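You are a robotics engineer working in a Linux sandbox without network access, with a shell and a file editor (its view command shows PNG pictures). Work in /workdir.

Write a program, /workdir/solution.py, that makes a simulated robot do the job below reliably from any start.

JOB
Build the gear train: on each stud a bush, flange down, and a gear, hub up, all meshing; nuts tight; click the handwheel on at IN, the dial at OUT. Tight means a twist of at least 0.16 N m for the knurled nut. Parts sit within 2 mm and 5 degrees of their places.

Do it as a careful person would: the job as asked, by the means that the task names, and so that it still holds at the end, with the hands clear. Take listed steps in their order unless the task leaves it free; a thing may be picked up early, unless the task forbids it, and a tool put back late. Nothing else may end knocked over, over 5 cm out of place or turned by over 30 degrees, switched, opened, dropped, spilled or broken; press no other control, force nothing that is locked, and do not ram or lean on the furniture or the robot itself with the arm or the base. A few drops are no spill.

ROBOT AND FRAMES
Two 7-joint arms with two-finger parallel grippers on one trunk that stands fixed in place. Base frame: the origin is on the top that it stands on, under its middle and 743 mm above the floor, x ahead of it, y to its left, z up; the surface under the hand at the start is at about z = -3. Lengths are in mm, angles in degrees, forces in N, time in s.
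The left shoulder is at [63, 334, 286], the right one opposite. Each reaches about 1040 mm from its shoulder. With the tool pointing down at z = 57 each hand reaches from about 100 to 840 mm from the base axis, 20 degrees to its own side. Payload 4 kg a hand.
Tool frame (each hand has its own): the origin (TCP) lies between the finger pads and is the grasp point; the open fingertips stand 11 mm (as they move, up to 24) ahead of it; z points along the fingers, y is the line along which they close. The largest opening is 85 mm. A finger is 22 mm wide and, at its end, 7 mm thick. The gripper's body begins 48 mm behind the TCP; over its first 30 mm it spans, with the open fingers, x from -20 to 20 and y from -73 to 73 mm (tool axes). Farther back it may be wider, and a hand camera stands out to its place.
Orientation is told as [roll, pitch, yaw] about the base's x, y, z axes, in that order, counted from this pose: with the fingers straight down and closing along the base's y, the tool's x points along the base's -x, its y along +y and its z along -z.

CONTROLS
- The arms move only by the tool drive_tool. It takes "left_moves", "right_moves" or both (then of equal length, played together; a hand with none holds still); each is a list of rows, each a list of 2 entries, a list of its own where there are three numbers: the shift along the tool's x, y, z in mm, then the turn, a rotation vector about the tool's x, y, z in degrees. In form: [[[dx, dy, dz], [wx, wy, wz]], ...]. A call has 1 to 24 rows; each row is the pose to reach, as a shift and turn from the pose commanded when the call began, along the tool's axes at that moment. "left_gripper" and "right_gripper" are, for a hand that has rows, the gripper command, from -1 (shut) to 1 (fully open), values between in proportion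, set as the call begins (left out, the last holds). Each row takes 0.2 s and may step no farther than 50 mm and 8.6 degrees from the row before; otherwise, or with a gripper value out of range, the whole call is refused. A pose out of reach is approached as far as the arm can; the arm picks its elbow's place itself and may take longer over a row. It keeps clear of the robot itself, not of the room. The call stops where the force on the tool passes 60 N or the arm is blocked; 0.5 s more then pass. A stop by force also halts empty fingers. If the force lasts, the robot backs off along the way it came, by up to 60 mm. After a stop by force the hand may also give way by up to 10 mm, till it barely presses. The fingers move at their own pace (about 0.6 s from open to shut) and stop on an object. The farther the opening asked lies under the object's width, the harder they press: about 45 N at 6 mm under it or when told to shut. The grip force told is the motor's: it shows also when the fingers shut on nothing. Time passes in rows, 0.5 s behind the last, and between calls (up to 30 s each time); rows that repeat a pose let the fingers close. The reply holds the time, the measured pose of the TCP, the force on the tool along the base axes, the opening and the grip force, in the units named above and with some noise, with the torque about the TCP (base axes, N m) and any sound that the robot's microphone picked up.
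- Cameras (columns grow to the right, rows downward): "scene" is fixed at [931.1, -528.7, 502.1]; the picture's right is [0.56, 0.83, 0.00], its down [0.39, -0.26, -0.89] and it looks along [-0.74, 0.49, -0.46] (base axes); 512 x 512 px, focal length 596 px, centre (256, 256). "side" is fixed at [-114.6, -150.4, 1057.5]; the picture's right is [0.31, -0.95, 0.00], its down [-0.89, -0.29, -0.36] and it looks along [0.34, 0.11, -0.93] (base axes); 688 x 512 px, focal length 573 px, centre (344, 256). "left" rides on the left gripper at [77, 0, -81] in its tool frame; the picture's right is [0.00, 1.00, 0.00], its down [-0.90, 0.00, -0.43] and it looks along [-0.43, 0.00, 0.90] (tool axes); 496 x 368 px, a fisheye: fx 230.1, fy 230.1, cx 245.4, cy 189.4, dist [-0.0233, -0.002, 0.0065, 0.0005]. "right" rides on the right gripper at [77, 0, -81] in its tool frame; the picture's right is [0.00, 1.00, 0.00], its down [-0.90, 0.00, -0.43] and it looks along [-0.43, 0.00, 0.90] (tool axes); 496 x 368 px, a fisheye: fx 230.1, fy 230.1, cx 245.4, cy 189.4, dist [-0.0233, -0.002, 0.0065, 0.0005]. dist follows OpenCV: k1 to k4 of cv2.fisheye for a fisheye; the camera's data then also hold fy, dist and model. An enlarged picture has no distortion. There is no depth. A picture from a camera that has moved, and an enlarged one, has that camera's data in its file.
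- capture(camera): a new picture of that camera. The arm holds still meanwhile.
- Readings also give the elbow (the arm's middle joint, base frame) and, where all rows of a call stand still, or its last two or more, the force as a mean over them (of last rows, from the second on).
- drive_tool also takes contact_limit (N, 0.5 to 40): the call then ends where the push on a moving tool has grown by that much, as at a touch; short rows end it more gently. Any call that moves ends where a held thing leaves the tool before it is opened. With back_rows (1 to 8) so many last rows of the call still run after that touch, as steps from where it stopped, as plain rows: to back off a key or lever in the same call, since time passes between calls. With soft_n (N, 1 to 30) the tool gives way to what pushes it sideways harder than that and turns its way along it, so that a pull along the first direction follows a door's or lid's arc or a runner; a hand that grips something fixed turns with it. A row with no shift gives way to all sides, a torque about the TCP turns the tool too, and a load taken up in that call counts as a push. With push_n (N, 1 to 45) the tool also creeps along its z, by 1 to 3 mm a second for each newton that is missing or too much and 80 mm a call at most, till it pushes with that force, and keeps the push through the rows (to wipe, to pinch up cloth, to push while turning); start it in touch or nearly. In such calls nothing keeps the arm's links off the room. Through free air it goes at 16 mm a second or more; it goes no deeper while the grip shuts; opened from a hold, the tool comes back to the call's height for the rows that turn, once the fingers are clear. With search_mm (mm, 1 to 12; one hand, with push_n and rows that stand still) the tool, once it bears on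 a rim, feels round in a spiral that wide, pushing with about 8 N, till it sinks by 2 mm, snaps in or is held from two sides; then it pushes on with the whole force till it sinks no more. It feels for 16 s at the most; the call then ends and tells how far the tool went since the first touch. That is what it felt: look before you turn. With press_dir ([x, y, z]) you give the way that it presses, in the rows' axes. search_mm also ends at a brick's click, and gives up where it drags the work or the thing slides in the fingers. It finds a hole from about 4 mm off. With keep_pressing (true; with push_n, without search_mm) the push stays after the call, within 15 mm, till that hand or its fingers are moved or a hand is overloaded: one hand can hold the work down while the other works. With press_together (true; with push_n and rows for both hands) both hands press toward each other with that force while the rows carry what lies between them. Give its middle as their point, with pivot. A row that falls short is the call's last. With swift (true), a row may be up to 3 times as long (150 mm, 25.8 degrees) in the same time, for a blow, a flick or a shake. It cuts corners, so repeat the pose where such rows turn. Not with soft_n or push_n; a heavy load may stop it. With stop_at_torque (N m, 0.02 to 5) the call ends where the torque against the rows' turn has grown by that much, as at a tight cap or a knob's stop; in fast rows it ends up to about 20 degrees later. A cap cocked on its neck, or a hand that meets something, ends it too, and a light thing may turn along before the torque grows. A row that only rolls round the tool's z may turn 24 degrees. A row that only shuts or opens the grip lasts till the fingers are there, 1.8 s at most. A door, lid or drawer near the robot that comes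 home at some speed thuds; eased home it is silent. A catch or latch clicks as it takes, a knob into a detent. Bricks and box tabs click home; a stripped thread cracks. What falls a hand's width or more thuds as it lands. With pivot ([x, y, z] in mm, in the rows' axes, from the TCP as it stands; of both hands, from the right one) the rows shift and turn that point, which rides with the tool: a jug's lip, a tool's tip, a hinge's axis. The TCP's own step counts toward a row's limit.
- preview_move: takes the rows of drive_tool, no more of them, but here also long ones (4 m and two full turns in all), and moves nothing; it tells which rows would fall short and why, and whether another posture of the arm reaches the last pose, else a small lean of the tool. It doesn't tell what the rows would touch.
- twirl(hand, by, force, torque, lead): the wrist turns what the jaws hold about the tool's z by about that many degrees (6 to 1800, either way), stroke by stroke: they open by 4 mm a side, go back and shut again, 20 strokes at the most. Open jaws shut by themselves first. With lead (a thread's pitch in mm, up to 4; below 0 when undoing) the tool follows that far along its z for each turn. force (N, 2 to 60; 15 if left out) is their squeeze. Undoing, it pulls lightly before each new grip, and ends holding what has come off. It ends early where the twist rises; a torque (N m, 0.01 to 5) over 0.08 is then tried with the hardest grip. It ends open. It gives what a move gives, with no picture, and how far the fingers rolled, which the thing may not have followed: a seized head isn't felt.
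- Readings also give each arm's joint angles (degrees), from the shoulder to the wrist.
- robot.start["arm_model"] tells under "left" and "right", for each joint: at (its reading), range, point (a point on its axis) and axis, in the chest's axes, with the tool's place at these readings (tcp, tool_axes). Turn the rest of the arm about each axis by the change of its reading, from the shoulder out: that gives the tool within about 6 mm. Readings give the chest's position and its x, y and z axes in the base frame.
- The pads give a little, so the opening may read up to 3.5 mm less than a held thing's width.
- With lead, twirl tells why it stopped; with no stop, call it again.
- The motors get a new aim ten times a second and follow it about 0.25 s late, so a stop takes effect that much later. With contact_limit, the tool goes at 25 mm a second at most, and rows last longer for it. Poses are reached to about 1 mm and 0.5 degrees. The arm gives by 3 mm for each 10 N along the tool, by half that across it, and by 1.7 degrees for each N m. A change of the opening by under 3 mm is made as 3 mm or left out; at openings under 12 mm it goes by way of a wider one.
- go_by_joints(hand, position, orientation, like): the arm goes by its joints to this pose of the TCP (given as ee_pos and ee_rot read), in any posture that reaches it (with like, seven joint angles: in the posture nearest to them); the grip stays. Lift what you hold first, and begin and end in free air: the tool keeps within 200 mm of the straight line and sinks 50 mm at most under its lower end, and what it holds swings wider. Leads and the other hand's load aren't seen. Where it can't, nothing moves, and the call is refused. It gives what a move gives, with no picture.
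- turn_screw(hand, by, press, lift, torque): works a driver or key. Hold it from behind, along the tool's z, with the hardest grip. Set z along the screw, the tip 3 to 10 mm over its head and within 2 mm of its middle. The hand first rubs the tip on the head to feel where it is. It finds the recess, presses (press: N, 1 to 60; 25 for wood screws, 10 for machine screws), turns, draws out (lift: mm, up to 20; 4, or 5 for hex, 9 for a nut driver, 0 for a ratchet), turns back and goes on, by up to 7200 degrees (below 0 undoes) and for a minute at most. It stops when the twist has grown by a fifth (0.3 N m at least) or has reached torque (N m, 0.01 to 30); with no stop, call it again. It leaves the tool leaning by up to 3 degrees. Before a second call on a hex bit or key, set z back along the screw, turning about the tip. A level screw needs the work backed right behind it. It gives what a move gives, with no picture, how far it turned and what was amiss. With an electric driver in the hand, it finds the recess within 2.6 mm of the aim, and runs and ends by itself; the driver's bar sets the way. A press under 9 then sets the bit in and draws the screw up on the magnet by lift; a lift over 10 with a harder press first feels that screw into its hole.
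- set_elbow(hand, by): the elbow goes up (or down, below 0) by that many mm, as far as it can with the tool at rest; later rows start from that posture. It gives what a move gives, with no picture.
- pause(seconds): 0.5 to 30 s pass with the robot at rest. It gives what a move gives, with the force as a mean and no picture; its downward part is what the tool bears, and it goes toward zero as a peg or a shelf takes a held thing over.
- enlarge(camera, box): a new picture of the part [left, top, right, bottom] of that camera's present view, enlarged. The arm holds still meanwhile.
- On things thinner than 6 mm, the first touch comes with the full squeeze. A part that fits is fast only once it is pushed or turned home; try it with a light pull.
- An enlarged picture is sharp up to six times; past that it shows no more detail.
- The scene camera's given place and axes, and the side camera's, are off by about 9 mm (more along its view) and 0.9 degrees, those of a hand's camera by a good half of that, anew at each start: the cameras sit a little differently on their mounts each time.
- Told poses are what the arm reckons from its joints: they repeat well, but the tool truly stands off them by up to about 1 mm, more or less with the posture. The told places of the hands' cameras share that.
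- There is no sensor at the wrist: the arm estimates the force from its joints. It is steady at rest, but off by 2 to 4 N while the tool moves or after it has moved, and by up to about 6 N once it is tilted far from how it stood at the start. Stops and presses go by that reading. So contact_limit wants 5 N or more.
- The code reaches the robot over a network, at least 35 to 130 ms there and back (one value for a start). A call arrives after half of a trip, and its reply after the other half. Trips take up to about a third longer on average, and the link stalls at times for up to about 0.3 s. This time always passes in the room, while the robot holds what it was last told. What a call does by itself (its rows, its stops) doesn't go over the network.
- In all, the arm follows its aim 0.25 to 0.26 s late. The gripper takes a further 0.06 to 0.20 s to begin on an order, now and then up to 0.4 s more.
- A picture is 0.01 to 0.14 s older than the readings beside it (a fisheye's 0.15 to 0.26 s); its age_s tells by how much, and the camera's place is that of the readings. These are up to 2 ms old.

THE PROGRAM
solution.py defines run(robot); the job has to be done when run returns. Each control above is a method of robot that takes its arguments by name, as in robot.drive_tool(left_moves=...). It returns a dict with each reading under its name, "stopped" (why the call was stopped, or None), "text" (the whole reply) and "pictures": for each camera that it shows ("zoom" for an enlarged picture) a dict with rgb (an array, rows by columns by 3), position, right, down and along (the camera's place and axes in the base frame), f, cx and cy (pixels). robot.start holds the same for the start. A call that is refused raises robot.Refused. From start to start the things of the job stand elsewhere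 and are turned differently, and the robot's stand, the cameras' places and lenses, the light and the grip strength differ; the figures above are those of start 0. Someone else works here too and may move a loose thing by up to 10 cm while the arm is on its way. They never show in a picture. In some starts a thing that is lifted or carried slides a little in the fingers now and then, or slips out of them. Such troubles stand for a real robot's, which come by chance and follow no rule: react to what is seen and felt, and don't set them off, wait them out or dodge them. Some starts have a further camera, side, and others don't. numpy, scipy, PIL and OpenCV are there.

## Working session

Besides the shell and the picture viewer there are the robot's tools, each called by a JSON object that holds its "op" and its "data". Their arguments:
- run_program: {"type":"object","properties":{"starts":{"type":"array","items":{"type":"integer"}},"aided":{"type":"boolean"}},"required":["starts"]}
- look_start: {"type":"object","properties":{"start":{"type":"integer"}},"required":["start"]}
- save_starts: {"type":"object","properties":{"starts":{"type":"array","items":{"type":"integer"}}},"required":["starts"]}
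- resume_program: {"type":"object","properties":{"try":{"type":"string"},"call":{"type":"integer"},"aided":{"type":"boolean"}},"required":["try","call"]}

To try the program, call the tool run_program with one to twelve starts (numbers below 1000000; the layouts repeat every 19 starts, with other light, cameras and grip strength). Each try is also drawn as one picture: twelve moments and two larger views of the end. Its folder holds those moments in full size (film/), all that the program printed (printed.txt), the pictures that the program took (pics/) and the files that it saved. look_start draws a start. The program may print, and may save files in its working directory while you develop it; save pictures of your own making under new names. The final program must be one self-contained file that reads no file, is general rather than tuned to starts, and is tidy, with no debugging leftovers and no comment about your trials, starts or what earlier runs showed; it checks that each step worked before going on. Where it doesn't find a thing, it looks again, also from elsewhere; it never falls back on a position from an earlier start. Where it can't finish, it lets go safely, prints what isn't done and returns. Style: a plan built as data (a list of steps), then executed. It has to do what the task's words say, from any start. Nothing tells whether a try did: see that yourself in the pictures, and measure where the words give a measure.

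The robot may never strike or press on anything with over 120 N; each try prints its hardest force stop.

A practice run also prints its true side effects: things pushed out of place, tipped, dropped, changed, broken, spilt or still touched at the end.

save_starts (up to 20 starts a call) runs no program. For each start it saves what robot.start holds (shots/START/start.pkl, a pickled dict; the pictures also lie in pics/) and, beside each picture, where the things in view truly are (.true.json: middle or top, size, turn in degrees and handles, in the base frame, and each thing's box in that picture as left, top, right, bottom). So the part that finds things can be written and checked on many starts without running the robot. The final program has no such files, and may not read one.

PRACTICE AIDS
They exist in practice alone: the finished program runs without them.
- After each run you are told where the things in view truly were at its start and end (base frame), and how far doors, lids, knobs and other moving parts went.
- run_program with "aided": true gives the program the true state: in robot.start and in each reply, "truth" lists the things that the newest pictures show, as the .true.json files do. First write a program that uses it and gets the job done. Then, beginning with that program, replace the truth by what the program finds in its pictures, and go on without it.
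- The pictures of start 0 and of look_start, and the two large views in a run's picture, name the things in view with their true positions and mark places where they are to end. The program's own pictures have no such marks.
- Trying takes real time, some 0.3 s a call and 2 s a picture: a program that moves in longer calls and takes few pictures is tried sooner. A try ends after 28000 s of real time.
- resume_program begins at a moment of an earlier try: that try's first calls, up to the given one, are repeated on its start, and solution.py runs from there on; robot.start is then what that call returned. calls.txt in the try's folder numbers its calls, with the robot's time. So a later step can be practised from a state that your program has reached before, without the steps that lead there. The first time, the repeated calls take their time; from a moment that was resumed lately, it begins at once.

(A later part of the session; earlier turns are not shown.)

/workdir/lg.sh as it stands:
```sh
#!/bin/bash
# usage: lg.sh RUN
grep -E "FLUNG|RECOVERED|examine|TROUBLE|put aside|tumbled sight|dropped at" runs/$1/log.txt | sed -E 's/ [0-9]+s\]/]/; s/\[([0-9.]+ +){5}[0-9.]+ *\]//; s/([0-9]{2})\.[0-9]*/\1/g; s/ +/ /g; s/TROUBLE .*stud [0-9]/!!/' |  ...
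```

{"op": "run_program", "data": {"starts": [0,1,2,3,4,5,6,7,8,9,10,11], "aided": true}}

```text
start 0: the program ran to its end; ended at 1791 s after 926 calls; force stops 1, the hardest at 75 N; side effects: none; picture: runs/021_start0/film.png
truly, at the start (base frame, mm): gear bush middle [152.0, 267.0, 10.0], turned 147.0 degrees; smallest train gear middle [453.0, 83.0, 8.0], turned 63.0 degrees; gear bush middle [223.0, 150.0, 10.0], turned 73.0 degrees; large train gear middle [211.0, -224.0, 8.0], turned -168.0 degrees; gear bush middle [390.0, -198.0, 10.0], turned -125.0 degrees; small train gear middle [301.0, 241.0, 8.0], turned -14.0 degrees; gear bush middle [490.0, -99.0, 10.0], turned -126.0 degrees; largest train gear middle [119.0, 156.0, 8.0], turned -126.0 degrees; gear bush middle [567.0, -91.0, 10.0], turned 100.0 degrees; medium train gear middle [466.0, -364.0, 8.0], turned -121.0 degrees; knurled nut middle [55.0, -73.0, 5.0], turned -68.0 degrees; knurled nut middle [464.0, -213.0, 5.0], turned 24.0 degrees; knurled nut middle [513.0, -287.0, 5.0], turned 156.0 degrees; handwheel middle [-101.0, 2.0, 19.0], turned 149.0 degrees; dial middle [421.0, 3.0, 7.0], turned 88.0 degrees
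truly, at the end (base frame, mm): gear bush middle [152.0, 267.0, 10.0], turned 147.0 degrees; smallest train gear middle [453.0, 83.0, 8.0], turned 63.0 degrees; gear bush middle [421.0, 179.0, 10.0], turned -105.0 degrees; large train gear middle [642.0, -37.0, 8.0], turned -10.0 degrees; gear bush middle [381.0, -241.0, 10.0], turned 60.0 degrees; small train gear middle [398.0, -20.0, 8.0], turned 20.0 degrees; gear bush middle [490.0, -99.0, 10.0], turned -126.0 degrees; largest train gear middle [119.0, 156.0, 8.0], turned -126.0 degrees; gear bush middle [567.0, -91.0, 10.0], turned 100.0 degrees; medium train gear middle [466.0, -364.0, 8.0], turned -121.0 degrees; knurled nut middle [230.0, 111.0, 5.0], turned 145.0 degrees; knurled nut middle [290.0, -14.0, 29.0], turned 5.0 degrees; knurled nut middle [513.0, -287.0, 5.0], turned 156.0 degrees; handwheel middle [360.0, 46.0, 19.0], turned 3.0 degrees; dial middle [521.0, -2.0, 7.0], turned 55.0 degrees
solution.py:1503: RuntimeWarning: invalid value encountered in arccos
  note("put aside", np.degrees(np.arccos(part.axis[2])), part.foot, part.bottom() - cell.middle[2], true_load(hand))

start 1: the program ran to its end; ended at 2508 s after 1153 calls; force stops 0; side effects: none; picture: runs/021_start1/film.png
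truly, at the start (base frame, mm): gear bush middle [419.0, 220.0, 12.0], turned -63.0 degrees; smallest train gear middle [-113.0, 31.0, 10.0], turned -30.0 degrees; gear bush middle [430.0, 138.0, 12.0], turned -89.0 degrees; large train gear middle [39.0, -116.0, 10.0], turned 166.0 degrees; gear bush middle [639.0, -101.0, 12.0], turned -122.0 degrees; small train gear middle [521.0, -22.0, 10.0], turned -178.0 degrees; gear bush middle [60.0, 154.0, 12.0], turned 146.0 degrees; largest train gear middle [354.0, -166.0, 10.0], turned -47.0 degrees; gear bush middle [-108.0, -91.0, 12.0], turned -166.0 degrees; medium train gear middle [226.0, -168.0, 10.0], turned 13.0 degrees; knurled nut middle [348.0, 185.0, 8.0], turned -137.0 degrees; knurled nut middle [199.0, -101.0, 8.0], turned -145.0 degrees; knurled nut middle [118.0, -104.0, 8.0], turned -48.0 degrees; handwheel middle [461.0, -242.0, 21.0], turned 66.0 degrees; dial middle [87.0, -203.0, 10.0], turned -29.0 degrees
truly, at the end (base frame, mm): gear bush middle [419.0, 242.0, 12.0], turned -81.0 degrees; smallest train gear middle [-113.0, 31.0, 10.0], turned -30.0 degrees; gear bush middle [495.0, 176.0, 12.0], turned 111.0 degrees; large train gear middle [599.0, 160.0, 10.0], turned -108.0 degrees; gear bush middle [639.0, -101.0, 12.0], turned -122.0 degrees; small train gear middle [521.0, -42.0, 10.0], turned -124.0 degrees; gear bush middle [60.0, 154.0, 12.0], turned 146.0 degrees; largest train gear middle [354.0, -166.0, 10.0], turned -47.0 degrees; gear bush middle [-108.0, -91.0, 12.0], turned -166.0 degrees; medium train gear middle [226.0, -168.0, 10.0], turned 13.0 degrees; knurled nut middle [379.0, 160.0, 8.0], turned 89.0 degrees; knurled nut middle [618.0, 0.0, 8.0], turned 68.0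 degrees; knurled nut middle [118.0, -104.0, 8.0], turned -48.0 degrees; handwheel middle [477.0, -143.0, 21.0], turned -175.0 degrees; dial middle [513.0, 76.0, 10.0], turned 30.0 degrees; pen pot middle [836.0, -276.0, 49.0], turned -176.0 degrees

start 2: the program ran to its end; ended at 1901 s after 858 calls; force stops 0; side effects: none; picture: runs/021_start2/film.png
truly, at the start (base frame, mm): gear bush middle [53.0, 249.0, 6.0], turned -64.0 degrees; smallest train gear middle [362.0, -387.0, 5.0], turned 108.0 degrees; gear bush middle [259.0, 118.0, 6.0], turned -130.0 degrees; large train gear middle [426.0, -294.0, 5.0], turned 58.0 degrees; gear bush middle [123.0, -71.0, 6.0], turned -32.0 degrees; small train gear middle [3.0, -98.0, 5.0], turned 148.0 degrees; gear bush middle [222.0, -216.0, 6.0], turned 154.0 degrees; largest train gear middle [102.0, 117.0, 5.0], turned -150.0 degrees; gear bush middle [462.0, -227.0, 6.0], turned -48.0 degrees; medium train gear middle [565.0, -283.0, 5.0], turned 105.0 degrees; knurled nut middle [530.0, 32.0, 2.0], turned -51.0 degrees; knurled nut middle [373.0, 9.0, 2.0], turned -11.0 degrees; knurled nut middle [339.0, 114.0, 2.0], turned -112.0 degrees; handwheel middle [169.0, 221.0, 16.0], turned 30.0 degrees; dial middle [553.0, -54.0, 4.0], turned 41.0 degrees
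truly, at the end (base frame, mm): gear bush middle [53.0, 249.0, 6.0], turned -64.0 degrees; smallest train gear middle [362.0, -387.0, 5.0], turned 108.0 degrees; gear bush middle [259.0, 118.0, 6.0], turned -130.0 degrees; large train gear middle [647.0, -70.0, 5.0], turned 15.0 degrees; gear bush middle [123.0, -71.0, 6.0], turned -32.0 degrees; small train gear middle [360.0, -279.0, 5.0], turned 57.0 degrees; gear bush middle [443.0, -41.0, 6.0], turned -125.0 degrees; largest train gear middle [102.0, 117.0, 5.0], turned -150.0 degrees; gear bush middle [462.0, -227.0, 6.0], turned -48.0 degrees; medium train gear middle [565.0, -283.0, 5.0], turned 105.0 degrees; knurled nut middle [530.0, 32.0, 2.0], turned -51.0 degrees; knurled nut middle [418.0, 160.0, 2.0], turned 166.0 degrees; knurled nut middle [341.0, 60.0, 2.0], turned -78.0 degrees; handwheel middle [544.0, -80.0, 16.0], turned -133.0 degrees; dial middle [441.0, 56.0, 4.0], turned 108.0 degrees

start 3: the program ran to its end; ended at 833 s after 481 calls; force stops 0; side effects: none; picture: runs/021_start3/film.png
truly, at the start (base frame, mm): gear bush middle [293.0, 83.0, 9.0], turned 66.0 degrees; smallest train gear middle [131.0, -393.0, 7.0], turned 123.0 degrees; gear bush middle [153.0, 400.0, 9.0], turned -34.0 degrees; large train gear middle [423.0, -300.0, 7.0], turned 73.0 degrees; gear bush middle [271.0, 302.0, 9.0], turned -34.0 degrees; small train gear middle [-40.0, 98.0, 7.0], turned 115.0 degrees; gear bush middle [370.0, -154.0, 9.0], turned 123.0 degrees; largest train gear middle [179.0, 280.0, 7.0], turned 160.0 degrees; gear bush middle [36.0, 95.0, 9.0], turned 36.0 degrees; medium train gear middle [75.0, -152.0, 7.0], turned 112.0 degrees; knurled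 nut middle [308.0, 23.0, 5.0], turned 48.0 degrees; knurled nut middle [310.0, 216.0, 5.0], turned -148.0 degrees; knurled nut middle [194.0, -250.0, 5.0], turned 42.0 degrees; handwheel middle [408.0, 172.0, 18.0], turned -108.0 degrees; dial middle [483.0, -107.0, 7.0], turned -155.0 degrees; calculator middle [501.0, -469.0, 7.0], turned -97.0 degrees
truly, at the end (base frame, mm): gear bush middle [339.0, 0.0, 9.0], turned -134.0 degrees; smallest train gear middle [131.0, -393.0, 7.0], turned 123.0 degrees; gear bush middle [153.0, 400.0, 9.0], turned -34.0 degrees; large train gear middle [331.0, -76.0, 7.0], turned 86.0 degrees; gear bush middle [271.0, 302.0, 9.0], turned -34.0 degrees; small train gear middle [-40.0, 98.0, 7.0], turned 115.0 degrees; gear bush middle [370.0, -154.0, 9.0], turned 123.0 degrees; largest train gear middle [179.0, 280.0, 7.0], turned 160.0 degrees; gear bush middle [255.0, 76.0, 5.0], turned -125.0 degrees; medium train gear middle [75.0, -152.0, 7.0], turned 112.0 degrees; knurled nut middle [41.0, 51.0, 5.0], turned 126.0 degrees; knurled nut middle [310.0, 216.0, 5.0], turned -148.0 degrees; knurled nut middle [194.0, -250.0, 5.0], turned 42.0 degrees; handwheel middle [65.0, -76.0, 18.0], turned 20.0 degrees; dial middle [439.0, 1.0, 7.0], turned -140.0 degrees

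start 4: the program ran to its end; ended at 1724 s after 812 calls; force stops 0; side effects: none; picture: runs/021_start4/film.png
truly, at the start (base frame, mm): gear bush middle [104.0, -71.0, 10.0], turned 124.0 degrees; smallest train gear middle [803.0, 107.0, 8.0], turned -35.0 degrees; gear bush middle [162.0, -105.0, 10.0], turned -139.0 degrees; large train gear middle [677.0, 42.0, 8.0], turned -101.0 degrees; gear bush middle [317.0, -99.0, 10.0], turned 94.0 degrees; small train gear middle [196.0, 11.0, 8.0], turned -32.0 degrees; gear bush middle [750.0, 235.0, 10.0], turned 1.0 degrees; largest train gear middle [312.0, 245.0, 8.0], turned -92.0 degrees; gear bush middle [551.0, -133.0, 10.0], turned -71.0 degrees; medium train gear middle [531.0, 215.0, 8.0], turned -29.0 degrees; knurled nut middle [441.0, 196.0, 6.0], turned 141.0 degrees; knurled nut middle [675.0, 135.0, 6.0], turned -14.0 degrees; knurled nut middle [432.0, -105.0, 6.0], turned 17.0 degrees; handwheel middle [160.0, 157.0, 19.0], turned -60.0 degrees; dial middle [663.0, 264.0, 8.0], turned -81.0 degrees
truly, at the end (base frame, mm): gear bush middle [104.0, -71.0, 10.0], turned 124.0 degrees; smallest train gear middle [803.0, 107.0, 8.0], turned -35.0 degrees; gear bush middle [162.0, -105.0, 10.0], turned -139.0 degrees; large train gear middle [681.0, 0.0, 8.0], turned -15.0 degrees; gear bush middle [322.0, -120.0, 10.0], turned 143.0 degrees; small train gear middle [579.0, -93.0, 8.0], turned -55.0 degrees; gear bush middle [750.0, 235.0, 10.0], turned 1.0 degrees; largest train gear middle [312.0, 245.0, 8.0], turned -92.0 degrees; gear bush middle [551.0, -133.0, 10.0], turned -71.0 degrees; medium train gear middle [531.0, 215.0, 8.0], turned -29.0 degrees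; knurled nut middle [441.0, 196.0, 6.0], turned 141.0 degrees; knurled nut middle [676.0, 135.0, 6.0], turned -14.0 degrees; knurled nut middle [419.0, -121.0, 6.0], turned 54.0 degrees; handwheel middle [399.0, -220.0, 19.0], turned -24.0 degrees; dial middle [306.0, 160.0, 8.0], turned 56.0 degrees

start 5: the program ran to its end; ended at 1910 s after 925 calls; force stops 0; side effects: none; picture: runs/021_start5/film.png
truly, at the start (base frame, mm): gear bush middle [378.0, 593.0, 6.0], turned -12.0 degrees; smallest train gear middle [104.0, 96.0, 5.0], turned 112.0 degrees; gear bush middle [465.0, 354.0, 6.0], turned 32.0 degrees; large train gear middle [97.0, -127.0, 5.0], turned -48.0 degrees; gear bush middle [508.0, 432.0, 6.0], turned 143.0 degrees; small train gear middle [193.0, 500.0, 5.0], turned 133.0 degrees; gear bush middle [17.0, 91.0, 6.0], turned 45.0 degrees; largest train gear middle [201.0, 400.0, 5.0], turned 106.0 degrees; gear bush middle [405.0, -96.0, 6.0], turned 165.0 degrees; medium train gear middle [343.0, -121.0, 5.0], turned 12.0 degrees; knurled nut middle [355.0, 528.0, 2.0], turned 124.0 degrees; knurled nut middle [405.0, -39.0, 2.0], turned 94.0 degrees; knurled nut middle [469.0, 190.0, 2.0], turned 16.0 degrees; handwheel middle [394.0, 447.0, 16.0], turned -38.0 degrees; dial middle [152.0, -256.0, 4.0], turned 74.0 degrees; pen pot middle [563.0, 715.0, 43.0], turned -89.0 degrees
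truly, at the end (base frame, mm): gear bush middle [378.0, 593.0, 6.0], turned -12.0 degrees; smallest train gear middle [104.0, 96.0, 5.0], turned 112.0 degrees; gear bush middle [119.0, 287.0, 6.0], turned -13.0 degrees; large train gear middle [378.0, -283.0, 5.0], turned 150.0 degrees; gear bush middle [508.0, 432.0, 6.0], turned 143.0 degrees; small train gear middle [194.0, 451.0, 5.0], turned 147.0 degrees; gear bush middle [441.0, -181.0, 6.0], turned 94.0 degrees; largest train gear middle [201.0, 400.0, 5.0], turned 106.0 degrees; gear bush middle [405.0, -96.0, 6.0], turned 165.0 degrees; medium train gear middle [343.0, -121.0, 5.0], turned 12.0 degrees; knurled nut middle [355.0, 528.0, 2.0], turned 124.0 degrees; knurled nut middle [405.0, -39.0, 2.0], turned 94.0 degrees; knurled nut middle [420.0, 140.0, 2.0], turned -161.0 degrees; handwheel middle [484.0, -45.0, 16.0], turned 166.0 degrees; dial middle [455.0, 45.0, 4.0], turned 87.0 degrees

start 6: the program ran to its end; ended at 3194 s after 1418 calls; force stops 0; side effects: none; picture: runs/021_start6/film.png
truly, at the start (base frame, mm): gear bush middle [634.0, 179.0, 3.0], turned -135.0 degrees; smallest train gear middle [172.0, -31.0, 1.0], turned -80.0 degrees; gear bush middle [569.0, -96.0, 3.0], turned -139.0 degrees; large train gear middle [214.0, -173.0, 1.0], turned 166.0 degrees; gear bush middle [219.0, -97.0, 3.0], turned 111.0 degrees; small train gear middle [721.0, 88.0, 1.0], turned 159.0 degrees; gear bush middle [274.0, 109.0, 3.0], turned -48.0 degrees; largest train gear middle [695.0, -241.0, 1.0], turned 89.0 degrees; gear bush middle [-2.0, -148.0, 3.0], turned -5.0 degrees; medium train gear middle [304.0, -151.0, 1.0], turned -158.0 degrees; knurled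 nut middle [363.0, 127.0, -1.0], turned -90.0 degrees; knurled nut middle [688.0, -86.0, -1.0], turned 166.0 degrees; knurled nut middle [90.0, -65.0, -1.0], turned 132.0 degrees; handwheel middle [420.0, 186.0, 12.0], turned -113.0 degrees; dial middle [200.0, -310.0, 1.0], turned -79.0 degrees
truly, at the end (base frame, mm): gear bush middle [634.0, 179.0, 3.0], turned -135.0 degrees; smallest train gear middle [172.0, -31.0, 1.0], turned -80.0 degrees; gear bush middle [589.0, -94.0, 3.0], turned -160.0 degrees; large train gear middle [497.0, -208.0, 1.0], turned -159.0 degrees; gear bush middle [379.0, -232.0, 3.0], turned 180.0 degrees; small train gear middle [382.0, 280.0, 1.0], turned 57.0 degrees; gear bush middle [620.0, -1.0, 3.0], turned -150.0 degrees; largest train gear middle [695.0, -241.0, 1.0], turned 89.0 degrees; gear bush middle [-2.0, -148.0, 3.0], turned -5.0 degrees; medium train gear middle [304.0, -151.0, 1.0], turned -158.0 degrees; knurled nut middle [401.0, 182.0, -1.0], turned -135.0 degrees; knurled nut middle [688.0, -86.0, -1.0], turned 166.0 degrees; knurled nut middle [90.0, -65.0, -1.0], turned 132.0 degrees; handwheel middle [558.0, -76.0, 12.0], turned 157.0 degrees; dial middle [402.0, -142.0, 1.0], turned -24.0 degrees

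start 7: the program ran to its end; ended at 1571 s after 742 calls; force stops 0; side effects: none; picture: runs/021_start7/film.png
truly, at the start (base frame, mm): gear bush middle [176.0, 353.0, 10.0], turned 139.0 degrees; smallest train gear middle [166.0, -113.0, 8.0], turned 27.0 degrees; gear bush middle [109.0, 405.0, 10.0], turned 11.0 degrees; large train gear middle [326.0, 107.0, 8.0], turned 79.0 degrees; gear bush middle [107.0, -61.0, 10.0], turned -95.0 degrees; small train gear middle [-57.0, 325.0, 8.0], turned -117.0 degrees; gear bush middle [60.0, -165.0, 10.0], turned 50.0 degrees; largest train gear middle [404.0, 524.0, 8.0], turned -128.0 degrees; gear bush middle [259.0, 71.0, 10.0], turned 37.0 degrees; medium train gear middle [264.0, -137.0, 8.0], turned 136.0 degrees; knurled nut middle [404.0, 282.0, 5.0], turned 124.0 degrees; knurled nut middle [177.0, 413.0, 5.0], turned -87.0 degrees; knurled nut middle [351.0, -58.0, 5.0], turned -19.0 degrees; handwheel middle [273.0, 326.0, 19.0], turned -55.0 degrees; dial middle [-10.0, -137.0, 7.0], turned -75.0 degrees; calculator middle [408.0, -426.0, 7.0], turned -106.0 degrees
truly, at the end (base frame, mm): gear bush middle [176.0, 353.0, 10.0], turned 139.0 degrees; smallest train gear middle [166.0, -113.0, 8.0], turned 27.0 degrees; gear bush middle [109.0, 405.0, 10.0], turned 11.0 degrees; large train gear middle [301.0, 182.0, 8.0], turned 55.0 degrees; gear bush middle [226.0, 270.0, 6.0], turned 53.0 degrees; small train gear middle [-57.0, 325.0, 8.0], turned -117.0 degrees; gear bush middle [60.0, -165.0, 10.0], turned 50.0 degrees; largest train gear middle [404.0, 524.0, 8.0], turned -128.0 degrees; gear bush middle [320.0, 0.0, 10.0], turned 23.0 degrees; medium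 train gear middle [264.0, -137.0, 8.0], turned 136.0 degrees; knurled nut middle [404.0, 282.0, 5.0], turned 124.0 degrees; knurled nut middle [177.0, 413.0, 5.0], turned -87.0 degrees; knurled nut middle [418.0, -57.0, 5.0], turned 60.0 degrees; handwheel middle [419.0, 182.0, 19.0], turned -54.0 degrees; dial middle [419.0, 43.0, 7.0], turned -179.0 degrees; calculator middle [408.0, -426.0, 7.0], turned -106.0 degrees

start 8: the program ran to its end; ended at 2386 s after 975 calls; force stops 0; side effects: none; picture: runs/021_start8/film.png
truly, at the start (base frame, mm): gear bush middle [1.0, 164.0, 7.0], turned 176.0 degrees; smallest train gear middle [381.0, 198.0, 6.0], turned -72.0 degrees; gear bush middle [-183.0, -57.0, 7.0], turned 67.0 degrees; large train gear middle [459.0, -216.0, 6.0], turned -90.0 degrees; gear bush middle [273.0, -108.0, 7.0], turned 48.0 degrees; small train gear middle [-63.0, 267.0, 6.0], turned 157.0 degrees; gear bush middle [524.0, 50.0, 7.0], turned -167.0 degrees; largest train gear middle [18.0, -149.0, 6.0], turned -69.0 degrees; gear bush middle [443.0, 186.0, 7.0], turned -20.0 degrees; medium train gear middle [449.0, 65.0, 6.0], turned 92.0 degrees; knurled nut middle [116.0, 212.0, 3.0], turned 82.0 degrees; knurled nut middle [409.0, -98.0, 3.0], turned 60.0 degrees; knurled nut middle [396.0, -223.0, 3.0], turned 100.0 degrees; handwheel middle [208.0, 263.0, 17.0], turned -57.0 degrees; dial middle [261.0, 169.0, 5.0], turned 17.0 degrees
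truly, at the end (base frame, mm): gear bush middle [1.0, 164.0, 7.0], turned 176.0 degrees; smallest train gear middle [381.0, 198.0, 6.0], turned -72.0 degrees; gear bush middle [-183.0, -57.0, 7.0], turned 67.0 degrees; large train gear middle [459.0, -216.0, 6.0], turned -90.0 degrees; gear bush middle [273.0, -108.0, 7.0], turned 48.0 degrees; small train gear middle [-63.0, 267.0, 6.0], turned 157.0 degrees; gear bush middle [524.0, 50.0, 7.0], turned -167.0 degrees; largest train gear middle [18.0, -149.0, 6.0], turned -69.0 degrees; gear bush middle [443.0, 186.0, 7.0], turned -20.0 degrees; medium train gear middle [449.0, 65.0, 6.0], turned 92.0 degrees; knurled nut middle [824.0, 13.0, 7.0], turned 177.0 degrees; knurled nut middle [409.0, -98.0, 3.0], turned 60.0 degrees; knurled nut middle [396.0, -223.0, 3.0], turned 100.0 degrees; handwheel middle [500.0, -69.0, 17.0], turned -57.0 degrees; dial middle [38.0, -71.0, 5.0], turned 147.0 degrees; pen pot middle [-303.0, 371.0, 44.0], turned -3.0 degrees

start 9: the program ran to its end; ended at 1716 s after 854 calls; force stops 0; side effects: none; picture: runs/021_start9/film.png
truly, at the start (base frame, mm): gear bush middle [36.0, -202.0, 8.0], turned 55.0 degrees; smallest train gear middle [208.0, -239.0, 6.0], turned 176.0 degrees; gear bush middle [466.0, 73.0, 8.0], turned 19.0 degrees; large train gear middle [323.0, -410.0, 6.0], turned 60.0 degrees; gear bush middle [502.0, -222.0, 8.0], turned 150.0 degrees; small train gear middle [132.0, -180.0, 6.0], turned 129.0 degrees; gear bush middle [607.0, -241.0, 8.0], turned 75.0 degrees; largest train gear middle [196.0, 161.0, 6.0], turned 0.0 degrees; gear bush middle [316.0, -264.0, 8.0], turned 96.0 degrees; medium train gear middle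 [451.0, -326.0, 6.0], turned -146.0 degrees; knurled nut middle [420.0, -6.0, 4.0], turned 20.0 degrees; knurled nut middle [142.0, -16.0, 4.0], turned 137.0 degrees; knurled nut middle [457.0, -124.0, 4.0], turned 170.0 degrees; handwheel middle [2.0, 212.0, 17.0], turned 55.0 degrees; dial middle [510.0, -70.0, 6.0], turned -112.0 degrees
truly, at the end (base frame, mm): gear bush middle [36.0, -202.0, 8.0], turned 55.0 degrees; smallest train gear middle [208.0, -239.0, 6.0], turned 176.0 degrees; gear bush middle [466.0, 73.0, 8.0], turned 19.0 degrees; large train gear middle [214.0, -188.0, 6.0], turned 45.0 degrees; gear bush middle [621.0, -60.0, 8.0], turned 150.0 degrees; small train gear middle [421.0, -19.0, 6.0], turned 168.0 degrees; gear bush middle [607.0, -241.0, 8.0], turned 75.0 degrees; largest train gear middle [196.0, 161.0, 6.0], turned 0.0 degrees; gear bush middle [398.0, 132.0, 8.0], turned 134.0 degrees; medium train gear middle [451.0, -326.0, 6.0], turned -146.0 degrees; knurled nut middle [255.0, -245.0, 4.0], turned 10.0 degrees; knurled nut middle [142.0, -16.0, 4.0], turned 137.0 degrees; knurled nut middle [373.0, 57.0, 4.0], turned -75.0 degrees; handwheel middle [503.0, -87.0, 17.0], turned -85.0 degrees; dial middle [520.0, -20.0, 6.0], turned 136.0 degrees

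start 10: the program ran to its end; ended at 1936 s after 897 calls; force stops 0; side effects: none; picture: runs/021_start10/film.png
truly, at the start (base frame, mm): gear bush middle [541.0, 364.0, 6.0], turned 74.0 degrees; smallest train gear middle [244.0, -157.0, 4.0], turned -9.0 degrees; gear bush middle [558.0, 118.0, 6.0], turned 56.0 degrees; large train gear middle [62.0, -179.0, 4.0], turned -88.0 degrees; gear bush middle [544.0, 302.0, 6.0], turned -119.0 degrees; small train gear middle [367.0, 417.0, 4.0], turned 176.0 degrees; gear bush middle [135.0, 95.0, 6.0], turned 48.0 degrees; largest train gear middle [634.0, 523.0, 4.0], turned 4.0 degrees; gear bush middle [495.0, 146.0, 6.0], turned 23.0 degrees; medium train gear middle [222.0, 252.0, 4.0], turned -32.0 degrees; knurled nut middle [405.0, -76.0, 2.0], turned -168.0 degrees; knurled nut middle [387.0, -122.0, 2.0], turned -10.0 degrees; knurled nut middle [204.0, 185.0, 2.0], turned 115.0 degrees; handwheel middle [621.0, 82.0, 15.0], turned 29.0 degrees; dial middle [293.0, -111.0, 4.0], turned 41.0 degrees
truly, at the end (base frame, mm): gear bush middle [541.0, 364.0, 6.0], turned 74.0 degrees; smallest train gear middle [244.0, -157.0, 4.0], turned -9.0 degrees; gear bush middle [500.0, 100.0, 6.0], turned -35.0 degrees; large train gear middle [207.0, -47.0, 4.0], turned -153.0 degrees; gear bush middle [544.0, 302.0, 6.0], turned -119.0 degrees; small train gear middle [588.0, 108.0, 4.0], turned 8.0 degrees; gear bush middle [135.0, 95.0, 6.0], turned 48.0 degrees; largest train gear middle [634.0, 523.0, 4.0], turned 4.0 degrees; gear bush middle [401.0, -221.0, 6.0], turned -116.0 degrees; medium train gear middle [222.0, 252.0, 4.0], turned -32.0 degrees; knurled nut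 middle [417.0, -55.0, 2.0], turned -163.0 degrees; knurled nut middle [387.0, -122.0, 2.0], turned -10.0 degrees; knurled nut middle [500.0, -81.0, 2.0], turned -17.0 degrees; handwheel middle [563.0, 3.0, 15.0], turned -133.0 degrees; dial middle [444.0, 12.0, 4.0], turned 57.0 degrees

start 11: the program ran to its end; ended at 2303 s after 1027 calls; force stops 0; side effects: none; picture: runs/021_start11/film.png
truly, at the start (base frame, mm): gear bush middle [224.0, -59.0, 9.0], turned -66.0 degrees; smallest train gear middle [546.0, -139.0, 7.0], turned -15.0 degrees; gear bush middle [227.0, 184.0, 9.0], turned -107.0 degrees; large train gear middle [446.0, -190.0, 7.0], turned -127.0 degrees; gear bush middle [371.0, 120.0, 9.0], turned -35.0 degrees; small train gear middle [105.0, -16.0, 7.0], turned 109.0 degrees; gear bush middle [642.0, -208.0, 9.0], turned 97.0 degrees; largest train gear middle [43.0, -112.0, 7.0], turned 112.0 degrees; gear bush middle [395.0, -88.0, 9.0], turned 13.0 degrees; medium train gear middle [588.0, 292.0, 7.0], turned -116.0 degrees; knurled nut middle [88.0, 81.0, 5.0], turned 170.0 degrees; knurled nut middle [518.0, 143.0, 5.0], turned 175.0 degrees; knurled nut middle [571.0, 99.0, 5.0], turned -146.0 degrees; handwheel middle [94.0, 180.0, 18.0], turned -85.0 degrees; dial middle [629.0, 107.0, 7.0], turned 166.0 degrees
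truly, at the end (base frame, mm): gear bush middle [224.0, -59.0, 9.0], turned -66.0 degrees; smallest train gear middle [546.0, -139.0, 7.0], turned -15.0 degrees; gear bush middle [227.0, 184.0, 9.0], turned -107.0 degrees; large train gear middle [494.0, -161.0, 7.0], turned -129.0 degrees; gear bush middle [383.0, -137.0, 9.0], turned -167.0 degrees; small train gear middle [400.0, -240.0, 7.0], turned 52.0 degrees; gear bush middle [642.0, -208.0, 9.0], turned 97.0 degrees; largest train gear middle [43.0, -112.0, 7.0], turned 112.0 degrees; gear bush middle [620.0, -2.0, 9.0], turned -14.0 degrees; medium train gear middle [588.0, 292.0, 7.0], turned -116.0 degrees; knurled nut middle [88.0, 81.0, 5.0], turned 170.0 degrees; knurled nut middle [481.0, 161.0, 5.0], turned -67.0 degrees; knurled nut middle [571.0, 99.0, 5.0], turned -146.0 degrees; handwheel middle [744.0, 211.0, 18.0], turned 145.0 degrees; dial middle [385.0, 222.0, 7.0], turned 145.0 degrees
```

```bash
cd /workdir; for k in 0 1 2 3 4 5 6 7 8 9 10 11; do echo "$k flung $(grep -c FLUNG runs/021_start$k/log.txt) rec $(grep -c RECOVERED runs/021_start$k/log.txt) exam $(grep -c examine runs/021_start$k/log.txt) trouble $(grep -c TROUBLE runs/021_start$k/log.txt) $(tail -1 runs/021_start$k/log.txt)"; done; for k in 3 7 8; do echo == $k; ./lg.sh 021_start$k 150 | tail -22; done
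```

```text
0 flung 8 rec 8 exam 13 trouble 1 [926 1791s] real time 2382.72
1 flung 6 rec 8 exam 16 trouble 4 [1153 2508s] real time 3075.79
2 flung 7 rec 8 exam 12 trouble 2 [858 1901s] real time 2691.69
3 flung 5 rec 5 exam 5 trouble 6 [481 833s] real time 1383.67
4 flung 8 rec 8 exam 14 trouble 0 [812 1724s] real time 2398.32
5 flung 7 rec 8 exam 14 trouble 1 [925 1910s] real time 2680.16
6 flung 8 rec 8 exam 26 trouble 5 [1418 3193s] real time 3945.98
7 flung 4 rec 5 exam 10 trouble 8 [742 1570s] real time 2468.85
8 flung 3 rec 2 exam 22 trouble 5 [975 2385s] real time 3223.72
9 flung 8 rec 8 exam 13 trouble 1 [854 1716s] real time 2400.17
10 flung 6 rec 8 exam 14 trouble 2 [897 1936s] real time 2703.62
11 flung 5 rec 8 exam 18 trouble 5 [1027 2303s] real time 3237.61
== 3
[180] TROUBLE fling no clear way to fling
[185] put aside 0.22 [439 0.06 -4.82] -0.07 [('dial', ([ 0.46, -1.04, 24 ]), 0, -140)]
[188] RECOVERED dial [439 0.06 -4.81] []
[210] FLUNG handwheel 45 -45 [ 127 -139 82] [ 40 -101 77]
[241] examine [ 79 -102 27] handwheel 0.6 [ 63 -76 5.02] [-0.07 0.03 1. ] [('handwheel', [65, -76, 18], 0)]
[241] RECOVERED handwheel [ 63 -76 -4.81] []
[260] FLUNG nut 0 -30 [-44 -43 75 ] [125 75 70]
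[296] examine [58 48 27] nut 0.77 [41 50 3.79] [0. 0.03 1. ] [('urled nut', [41, 51, 5.0], 0)]
[296] RECOVERED nut [41 50 -4.81] []
[316] FLUNG bush 60 -30 [-61 105 107] [273 101 102]
[335] examine [280 40 27] bush 0.56 [281 41 4.39] [-0.18 0.98 -0.12] [('gear bush', [281, 41, 5.0], 99)]
[342] tumbled sight [ 0.5 -1. 0. ] 0.83
[353] put aside 1.79 [339 -0.21 -3.99] 0.5 [('gear bush', ([-13, -0.61, 28]), 4, -134)]
[356] RECOVERED bush [36 95 -4.81] []
[379] FLUNG large gear 45 -30 [ 90 137 55] [315 -48 50]
[418] examine [313 -52 27] large gear 0.54 [330 -77 5.89] [0. 0. 1.] [('rain gear', [331, -76, 7.0], 0)]
[418] RECOVERED large gear [330 -77 -4.81] []
[441] FLUNG bush 0 -30 [-44 120 80] [289 86 75]
[481] examine [259 78 27] bush 0.52 [255 75 5.69] [-0.96 -0.25 -0.16] [('gear bush', [255, 76, 5.0], 99)]
x5 [481] !! there is no room for the fingers beside the bush
== 7
[400] RECOVERED dial [419 41 -3.1 ] []
[413] TROUBLE fling no clear way to fling
[423] put aside 0.05 [419 180 -3.01] 0.07 [('handwheel', ([-16, 0.53, 21]), 0, -54)]
[426] RECOVERED handwheel [419 180 -3.1 ] []
[447] FLUNG nut 60 -30 [ 80 119 99] [272 30 96]
[480] examine [336 61 28 ] nut 0.65 [334 64 4.1 ] [-0.04 -0.04 -1. ] [('urled nut', [336, 65, 5.0], 180)]
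[493] tumbled sight [1. 0.5 0. ] 0.7
[504] put aside 75 [420 -59 10] 3.8 [('urled nut', ([ 3.25, -0.04, 30]), 75, -162)]
[541] examine [420 -49 28 ] nut 0.63 [419 -49 8.7 ] [-0.18 0.98 0.04] [('urled nut', [420, -49, 9.0], 90)]
[552] tumbled sight [1. 0. 0.] 0.64
[562] put aside 3.03 [420 -58 1.18] 3.77 [('urled nut', ([-7.96, 0.33, 24]), 5, 61)]
[565] RECOVERED nut [403 280 -3.1 ] []
[579] TROUBLE fling no clear way to fling
[583] put aside 0.1 [320 0.49 -3.21] -0.13 [('gear bush', ([-1.05, -0.25, 31 ]), 0, 23)]
[586] RECOVERED bush [106 -62 -3.1 ] []
[607] FLUNG large gear 0 -30 [-70 136 42 ] [304 178 38 ]
[644] examine [321 179 28 ] large gear 0.61 [301 181 6.4 ] [-0.04 0. 1. ] [('rain gear', [301, 182, 8.0], 0)]
[644] RECOVERED large gear [301 181 -3.1 ] []
[665] FLUNG bush 45 -45 [-118 112 95] [286 229 92]
[685] examine [129 372 28 ] bush 0.09 [182 340 2.3 ] [ 0.23 -0.96 -0.16] []
[742] examine [222 275 28 ] bush 0.65 [226 269 6. ] [ 0.92 -0.36 -0.17] [('gear bush', [226, 270, 6.0], 99)]
x5 [742] !! there is no room for the fingers beside the bush
== 8
[333] RECOVERED handwheel [498 -70 -4.56] []
[365] FLUNG nut 60 -45 [73 33 75 ] [295 55 70]
[391] examine [324 20 27] nut 0.27 [304 -27 34] [-0.06 -0.69 0.72] []
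[420] examine [304 -27 27] nut 0.25 [308 -26 23] [-0.13 -0.92 -0.38] []
[450] examine [254 23 27] nut 0.31 [219 -35 39] [-0. 0.82 0.57] []
[476] examine [219 -35 27] nut 0.26 [222 -32 35] [-0.04 0.86 0.51] []
[512] examine [480 -33 27] nut 0.23 [514 -36 15] [-0.39 -0.56 0.73] []
[550] examine [185 26 27] nut 0.27 [202 -28 33] [0. 0.92 0.4 ] []
[569] examine [202 -28 27] nut 0.32 [223 -33 35] [-0. 0.84 0.54] []
[591] examine [376 -2.38 27] nut 0.22 [319 -25 24] [0.02 0.01 1. ] []
[633] examine [115 29 27] nut 0.28 [51 35 14] [-0.6 -0.31 0.74] []
[671] examine [51 35 27] nut 0.23 [57 13 52] [ 0.6 0.05 -0.79] []
[702] examine [ 68 406 27] nut 0.32 [ 82 444 5.04] [0.03 0.92 0.4 ] []
[723] examine [ 82 444 27] nut 0.31 [ 99 443 8.34] [-0.09 -0.94 -0.33] []
[764] examine [ 0.78 -73 27] nut 0.31 [ -7.22 -41 54] [-0.05 -0.98 -0.2 ] []
[791] examine [374 44 27] nut 0.21 [356 97 5.34] [0.12 0.9 0.41] []
[841] examine [137 107 27] nut 0.3 [174 107 15] [-0.07 -0.78 0.62] []
[883] examine [174 107 27] nut 0.24 [198 106 12] [ 0.02 -0.69 0.73] []
[919] examine [ 80 109 27] nut 0.29 [24 63 22] [-0.12 -0.76 0.64] []
[941] examine [24 63 27] nut 0.25 [47 45 6.04] [ 0.5 0.45 -0.74] []
[975] examine [21 71 27] nut 0.33 [ 5.4 41 56] [-0.08 0.99 -0.1 ] []
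x5 [975] !! there is no room for the fingers beside the nut
```

```bash
cd /workdir && for k in 0 1 6 11; do echo == $k; ./lg.sh 021_start$k 130 | grep -v "fling no clear" | cut -d' ' -f1-30; done | head -150; grep -n -i "force" runs/021_start0/log.txt | head
```

```text
== 0
[205] FLUNG dial 0 -30 [ 75 -28 86 ] [ 290 -103 83 ]
[239] examine [276 -55 29 ] dial 0.61 [ 291 -102 31] [0. 0. 1.] [('dial', [292, -103, 31], 0)]
[262] put aside nan [519 -0.39 -2.98] -0.48 [('dial', ([ 1.15, -0.29, 26 ]), 0, 55)]
[265] RECOVERED dial [519 -0.39 -2.5 ] []
[294] FLUNG handwheel 60 -45 [ 3.26 129 71] [331 66 69]
[328] examine [379 66 29 ] handwheel 0.66 [359 46 6.13] [ 0.03 -0.05 1. ] [('handwheel', [360, 46, 19], 0)]
[328] RECOVERED handwheel [359 46 -2.5 ] []
[347] FLUNG nut 45 -45 [-88 -23 75 ] [165 1.84 73 ]
[377] examine [221 -12 29 ] nut 0.64 [197 14 29 ] [-0.08 -0.01 -1. ] [('urled nut', [199, 15, 29], 180)]
[388] tumbled sight [ 0.5 -1. 0. ] 0.71
[393] !! the nut is not in the fingers any more
[393] dropped at [217 7.61 60] [-50 13 63 ]
[394] RECOVERED nut [ 462 -211 -2.5 ] []
[413] FLUNG bush 45 -30 [ 132 -122 56] [ 277 -212 54]
[449] examine [ 295 -177 29 ] bush 0.54 [ 293 -175 6.7 ] [-0.61 -0.77 -0.19] [('gear bush', [294, -176, 6.0], 99)]
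[459] tumbled sight [0.5 0.5 0. ] 0.7
[470] put aside 20 [420 179 0.97] -0.19 [('gear bush', ([-19, -0.37, 27]), 19, -108)]
[509] examine [418 180 29 ] bush 0.71 [420 179 9.9 ] [0. 0. 1.] [('gear bush', [421, 179, 10], 0)]
[509] RECOVERED bush [ 389 -196 -2.5 ] []
[530] FLUNG large gear 60 -45 [-29 17 94 ] [236 -2.57 91 ]
[559] examine [221 -12 29 ] large gear 0.42 [265 -16 30 ] [ 0. 0. -1.] [('rain gear', [265, -16, 32], 180)]
[585] examine [265 -16 29 ] large gear 0.44 [265 -16 32 ] [ 0. 0. -1.] [('rain gear', [265, -16, 32], 180)]
[592] tumbled sight [-0.5 0. 0. ] 0.55
[605] put aside 64 [640 -19 26] 1.98 [('rain gear', ([22 , 0.59, 32]), 180, 65)]
[646] examine [645 -23 29 ] large gear 0.5 [644 -23 6.9 ] [ 0.03 0.03 -1. ] [('rain gear', [645, -24, 8.0], 180)]
[655] tumbled sight [-0.5 -0.5 0. ] 0.52
[668] put aside 64 [639 -19 24 ] 0.25 [('rain gear', ([22, -0.7 , 36]), 65, -4.0)]
[707] examine [651 -63 29 ] large gear 0.54 [641 -35 7. ] [ 0.05 -0.03 1. ] [('rain gear', [642, -37, 8.0], 0)]
[707] RECOVERED large gear [641 -35 -2.5 ] []
[726] FLUNG bush 60 -45 [ 30 -19 74 ] [261 -68 71 ]
[749] examine [276 -55 29 ] bush 0.43 [249 -68 30 ] [ 0.96 -0.18 -0.2 ] [('gear bush', [250, -69, 30], 99)]
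[759] tumbled sight [0.5 0. 0. ] 0.78
[774] put aside 21 [ 379 -240 0.52] -0.79 [('gear bush', ([-18, -0.05, 28]), 19, 59)]
[797] examine [ 381 -237 29 ] bush 0.8 [ 379 -240 9.3 ] [ 0. -0.03 1. ] [('gear bush', [381, -241, 10], 0)]
[797] RECOVERED bush [ 379 -240 -2.5 ] []
[818] FLUNG nut 0 -45 [15 30 75 ] [279 -19 73 ]
[851] examine [227 112 29 ] nut 0.83 [229 111 5.4 ] [0. 0. 1.] [('urled nut', [230, 111, 5.0], 0)]
[851] RECOVERED nut [229 111 -2.5 ] []
[879] FLUNG small gear 45 -30 [ 83 102 72 ] [378 -4.89 69 ]
[926] examine [399 -22 29 ] small gear 0.64 [397 -18 7.5 ] [ 0.03 -0.05 1. ] [('rain gear', [398, -20, 8.0], 0)]
[926] RECOVERED small gear [397 -18 -2.5 ] []
== 1
[261] FLUNG dial 60 -30 [-118 -47 86 ] [391 62 85]
[292] examine [382 125 31] dial 0.79 [390 145 8.4 ] [ 0. 0. -1.] [('dial', [390, 146, 10], 180)]
[303] tumbled sight [-1. 0. 0.] 0.82
[316] put aside 74 [520 100 18] 0.28 [('dial', ([17, -0.66, 38]), 75, -4.0)]
[355] examine [500 88 31] dial 0.78 [513 75 9.6 ] [0. 0. 1.] [('dial', [513, 76, 10], 0)]
[355] RECOVERED dial [513 75 -0.37] []
[386] FLUNG handwheel 45 -45 [ -38 -124 86] [307 134 85]
[409] examine [319 164 31] handwheel 0.59 [300 146 23] [0.85 0.52 0. ] [('handwheel', [310, 153, 24], 90)]
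[422] tumbled sight [-0.5 -0.5 0. ] 0.82
[432] !! the handwheel is not in the fingers any more
[432] dropped at [727 173 138] [-460 -137 139]
[454] examine [646 244 31] handwheel 0.65 [625 221 19] [-0.46 0.33 -0.82] [('handwheel', [619, 226, 10], 147)]
[461] tumbled sight [-3. 2. 0.] 0.67
[474] put aside 50 [ 480 -140 14] 2.38 [('handwheel', ([-28, -0.5 , 33 ]), 52, -177)]
[505] examine [ 483 -144 31] handwheel 0.54 [ 477 -142 8.25] [0.04 0.02 1. ] [('handwheel', [477, -143, 21], 0)]
[505] RECOVERED handwheel [ 477 -142 -0.37] []
[533] FLUNG nut 45 -45 [ 49 -26 75 ] [225 31 75]
[564] examine [241 5.86 31] nut 0.5 [226 31 34] [-0.85 0.53 0.03] [('urled nut', [226, 32, 35], 90)]
[569] tumbled sight [0. 0.5 0. ] 0.85
[581] put aside 3.45 [620 0.66 3.79] 3.59 [('urled nut', ([-5.7 , 0.19, 23]), 5, 65)]
[584] RECOVERED nut [347 184 -0.37] []
[600] TROUBLE fling the bush is not in the fingers any more
[600] dropped at [319 369 210] [ -65 -357 210]
[624] examine [219 295 31] bush 0.68 [212 290 7.53] [-0.81 -0.55 -0.19] [('gear bush', [212, 291, 9.0], 99)]
[636] tumbled sight [-1. 0. 0.] 0.77
[641] !! the bush is not in the fingers any more
[641] dropped at [209 289 65] [ 48 -284 65]
[668] examine [187 270 31] bush 0.58 [187 272 7.63] [-0.85 -0.49 -0.2 ] [('gear bush', [187, 272, 9.0], 99)]
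[678] tumbled sight [-0.5 -0.5 0. ] 0.7
[690] put aside 36 [500 180 6.18] 0.41 [('gear bush', ([-21, -0.7 , 23]), 34, 112)]
[726] examine [500 180 31] bush 0.7 [495 175 10] [-0.02 0.02 1. ] [('gear bush', [495, 176, 12], 0)]
[726] RECOVERED bush [418 221 -0.37] []
[750] FLUNG large gear 45 -30 [-12 107 103] [294 -99 103]
[788] examine [326 -73 31] large gear 0.52 [353 -86 16] [ 0. -0.3 0.95] [('rain gear', [354, -87, 18], 16)]
[793] tumbled sight [1. 0.5 0. ] 0.5
[802] put aside 2.31 [600 160 7.38] 6.54 [('rain gear', ([ 0.27, -0.31, 15]), 1, -108)]
[805] RECOVERED large gear [600 160 -0.37] []
[818] TROUBLE fling the bush is not in the fingers any more
[818] dropped at [418 221 120] [-155 -204 120 ]
[849] examine [390 232 31] bush 0.6 [388 238 8.13] [-0.82 0.54 -0.2 ] [('gear bush', [387, 239, 9.0], 99)]
[862] tumbled sight [-1.5 1. 0. ] 0.75
[874] put aside 6.34 [419 240 1.43] 0.65 [('gear bush', ([-14, 0.38, 30]), 4, -84)]
[877] RECOVERED bush [ 59 153 -0.37] []
[897] FLUNG nut 60 -30 [-95 37 75 ] [373 -23 75]
[926] examine [380 14 31] nut 0.48 [374 -24 35] [-0.49 0.87 0.01] [('urled nut', [374, -24, 35], 90)]
[963] examine [374 -24 31] nut 0.4 [373 -23 35] [-0.56 0.83 0.03] [('urled nut', [374, -24, 35], 90)]
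[969] tumbled sight [0.5 1.5 0. ] 0.61
[983] put aside 2.99 [380 160 3.71] 3.58 [('urled nut', ([-9.03, -0.21, 24]), 6, 90)]
[986] RECOVERED nut [380 160 -0.37] []
[1014] FLUNG small gear 60 -45 [-139 125 67] [ 422 -108 67]
[1042] examine [ 387 -128 31] small gear 0.46 [ 384 -123 10 ] [ 0.01 0.01 -1. ] []
[1048] tumbled sight [ 0.5 -0.5 0. ] 0.48
[1065] put aside 75 [520 -40 20] -0.54 [('rain gear', ([17, 0.43, 37]), 75, 145)]
[1098] examine [574 -20 31] small gear 0.46 [571 -20 15 ] [-0.79 0.06 -0.61] [('rain gear', [570, -20, 15], 131)]
[1106] tumbled sight [-1.5 2. 0. ] 0.53
[1117] put aside 27 [519 -39 9.65] -0.11 [('rain gear', ([ 7.61, 0.44, 31]), 36, -128)]
[1153] examine [517 -42 31] small gear 0.61 [521 -42 9.63] [-0.04 0.04 1. ] [('rain gear', [521, -42, 10], 0)]
[1153] RECOVERED small gear [521 -42 -0.37] []
== 6
[182] FLUNG dial 60 -45 [ 115 -110 51] [265 113 42 ]
[213] examine [288 4.11 22] dial 0.23 [313 -67 29] [-0.17 0.94 0.3 ] []
[241] examine [358 12 22] dial 0.26 [346 87 25] [ 0.09 -0.87 0.48] []
[258] examine [346 87 22] dial 0.2 [362 84 29] [ 0.12 -0.85 0.51] []
[293] examine [127 291 22] dial 0.34 [ 75 271 23] [0.01 0.83 0.55] []
[313] examine [ 75 271 22] dial 0.24 [ 51 294 23] [-0.06 -1. 0.03] []
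[344] examine [ 65 -31 22] dial 0.25 [ -5.52 -68 11] [-0.31 -0.81 -0.5 ] []
[389] examine [238 -22 22] dial 0.26 [293 -71 26] [-0.17 0.9 0.41] []
[416] examine [293 -71 22] dial 0.2 [330 -74 19] [-0.15 0.97 0.19] []
[481] examine [-61 115 22] dial 0.75 [-88 109 12] [-0.02 -1. -0.02] [('dial', [-87, 109, 13], 90)]
[487] tumbled sight [0.5 0.5 0. ] 0.7
[498] !! the dial is not in the fingers any more
[498] dropped at [ 419 -139 58 ] [ -8.97 157 67]
[538] examine [ 491 -245 22] dial 0.81 [ 492 -248 -0.62] [ 0. 0. -1.] [('dial', [493, -248, 1.0], 180)]
[550] tumbled sight [0. 1. 0.] 0.8
[563] put aside 69 [ 421 -140 8.57] 0.21 [('dial', ([15, 0.17, 36]), 70, -45)]
[597] examine [ 402 -145 22] dial 0.8 [ 401 -142 0.58] [-0.02 0.02 1. ] [('dial', [402, -142, 1.0], 0)]
[597] RECOVERED dial [ 401 -142 -9.38] []
[617] FLUNG handwheel 45 -30 [-99 116 91] [504 -88 81]
[643] examine [526 -70 22] handwheel 0.44 [547 -82 -0.48] [-0.04 0.04 1. ] [('handwheel', [548, -83, 12], 0)]
[643] RECOVERED handwheel [547 -82 -9.38] []
[664] FLUNG nut 0 -30 [-123 113 56 ] [528 -82 46]
[700] examine [ 503 -100 22] nut 0.67 [501 -97 2.42] [-0.58 -0.82 -0.01] [('urled nut', [503, -99, 2.0], 90)]
[705] tumbled sight [ 0.5 -1. 0. ] 0.68
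[718] put aside 0.82 [420 180 -5.87] 3.37 [('urled nut', ([-7.5 , -0.42, 22 ]), 1, -70)]
[721] RECOVERED nut [420 180 -9.38] []
[745] FLUNG bush 60 -30 [ 147 -112 53] [233 110 44]
[777] examine [267 90 22] bush 0.7 [265 93 -0.18] [-0.88 0.45 -0.15] [('gear bush', [266, 93, -1.0], 99)]
[788] tumbled sight [ 0.5 -0.5 0. ] 0.72
[804] put aside 1.21 [620 0.5 -10 ] -0.83 [('gear bush', ([ 5.53, -0.4 , 33]), 4, -150)]
[807] RECOVERED bush [218 -97 -9.38] []
[840] FLUNG large gear 60 -45 [86 20 94 ] [309 -14 84]
[867] examine [288 4.11 22] large gear 0.0 [288 4.11 22] [0. 0. 1.] []
[893] examine [358 12 22] large gear 0.0 [358 12 22] [0. 0. 1.] []
[937] examine [427 19 22] large gear 0.0 [427 19 22] [0. 0. 1.] []
[973] examine [ 325 -321 22] large gear 0.55 [ 323 -345 0.02] [-0.02 -0.02 -1. ] []
[978] tumbled sight [0. 0.5 0. ] 0.53
[983] !! the large gear is not in the fingers any more
[983] dropped at [ 348 -301 46 ] [ 80 310 55]
[1029] examine [ 369 -302 22] large gear 0.56 [ 339 -309 0.02] [ 0.05 0.03 -1. ] [('rain gear', [339, -311, 1.0], 180)]
[1035] tumbled sight [0. 0. 0.] 0.51
[1048] put aside 65 [ 500 -220 16] -1.39 [('rain gear', ([18, -0.19, 36]), 67, -163)]
[1090] examine [ 486 -235 22] large gear 0.61 [ 496 -207 0.12] [0.03 0.03 1. ] [('rain gear', [497, -208, 1.0], 0)]
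[1090] RECOVERED large gear [ 496 -207 -9.38] []
[1113] FLUNG bush 0 -30 [ 2.32 -33 74 ] [386 48 65]
[1139] examine [422 111 22] bush 0.65 [426 112 -0.18] [-0.52 -0.84 -0.14] [('gear bush', [427, 112, -1.0], 99)]
[1144] tumbled sight [0.5 0. 0. ] 0.67
[1155] put aside 40 [ 379 -240 -3.6 ] -0.92 [('gear bush', ([-21, -0.17, 25]), 34, 176)]
98:[392 722s]    drive_tool {'stopped': 'stopped in row 3 (right hand): the force on the tool passed its limit at 75 N (the readings are from after the stop) (M)', 'stops so far': '1, the hardest at 75 N'}
```

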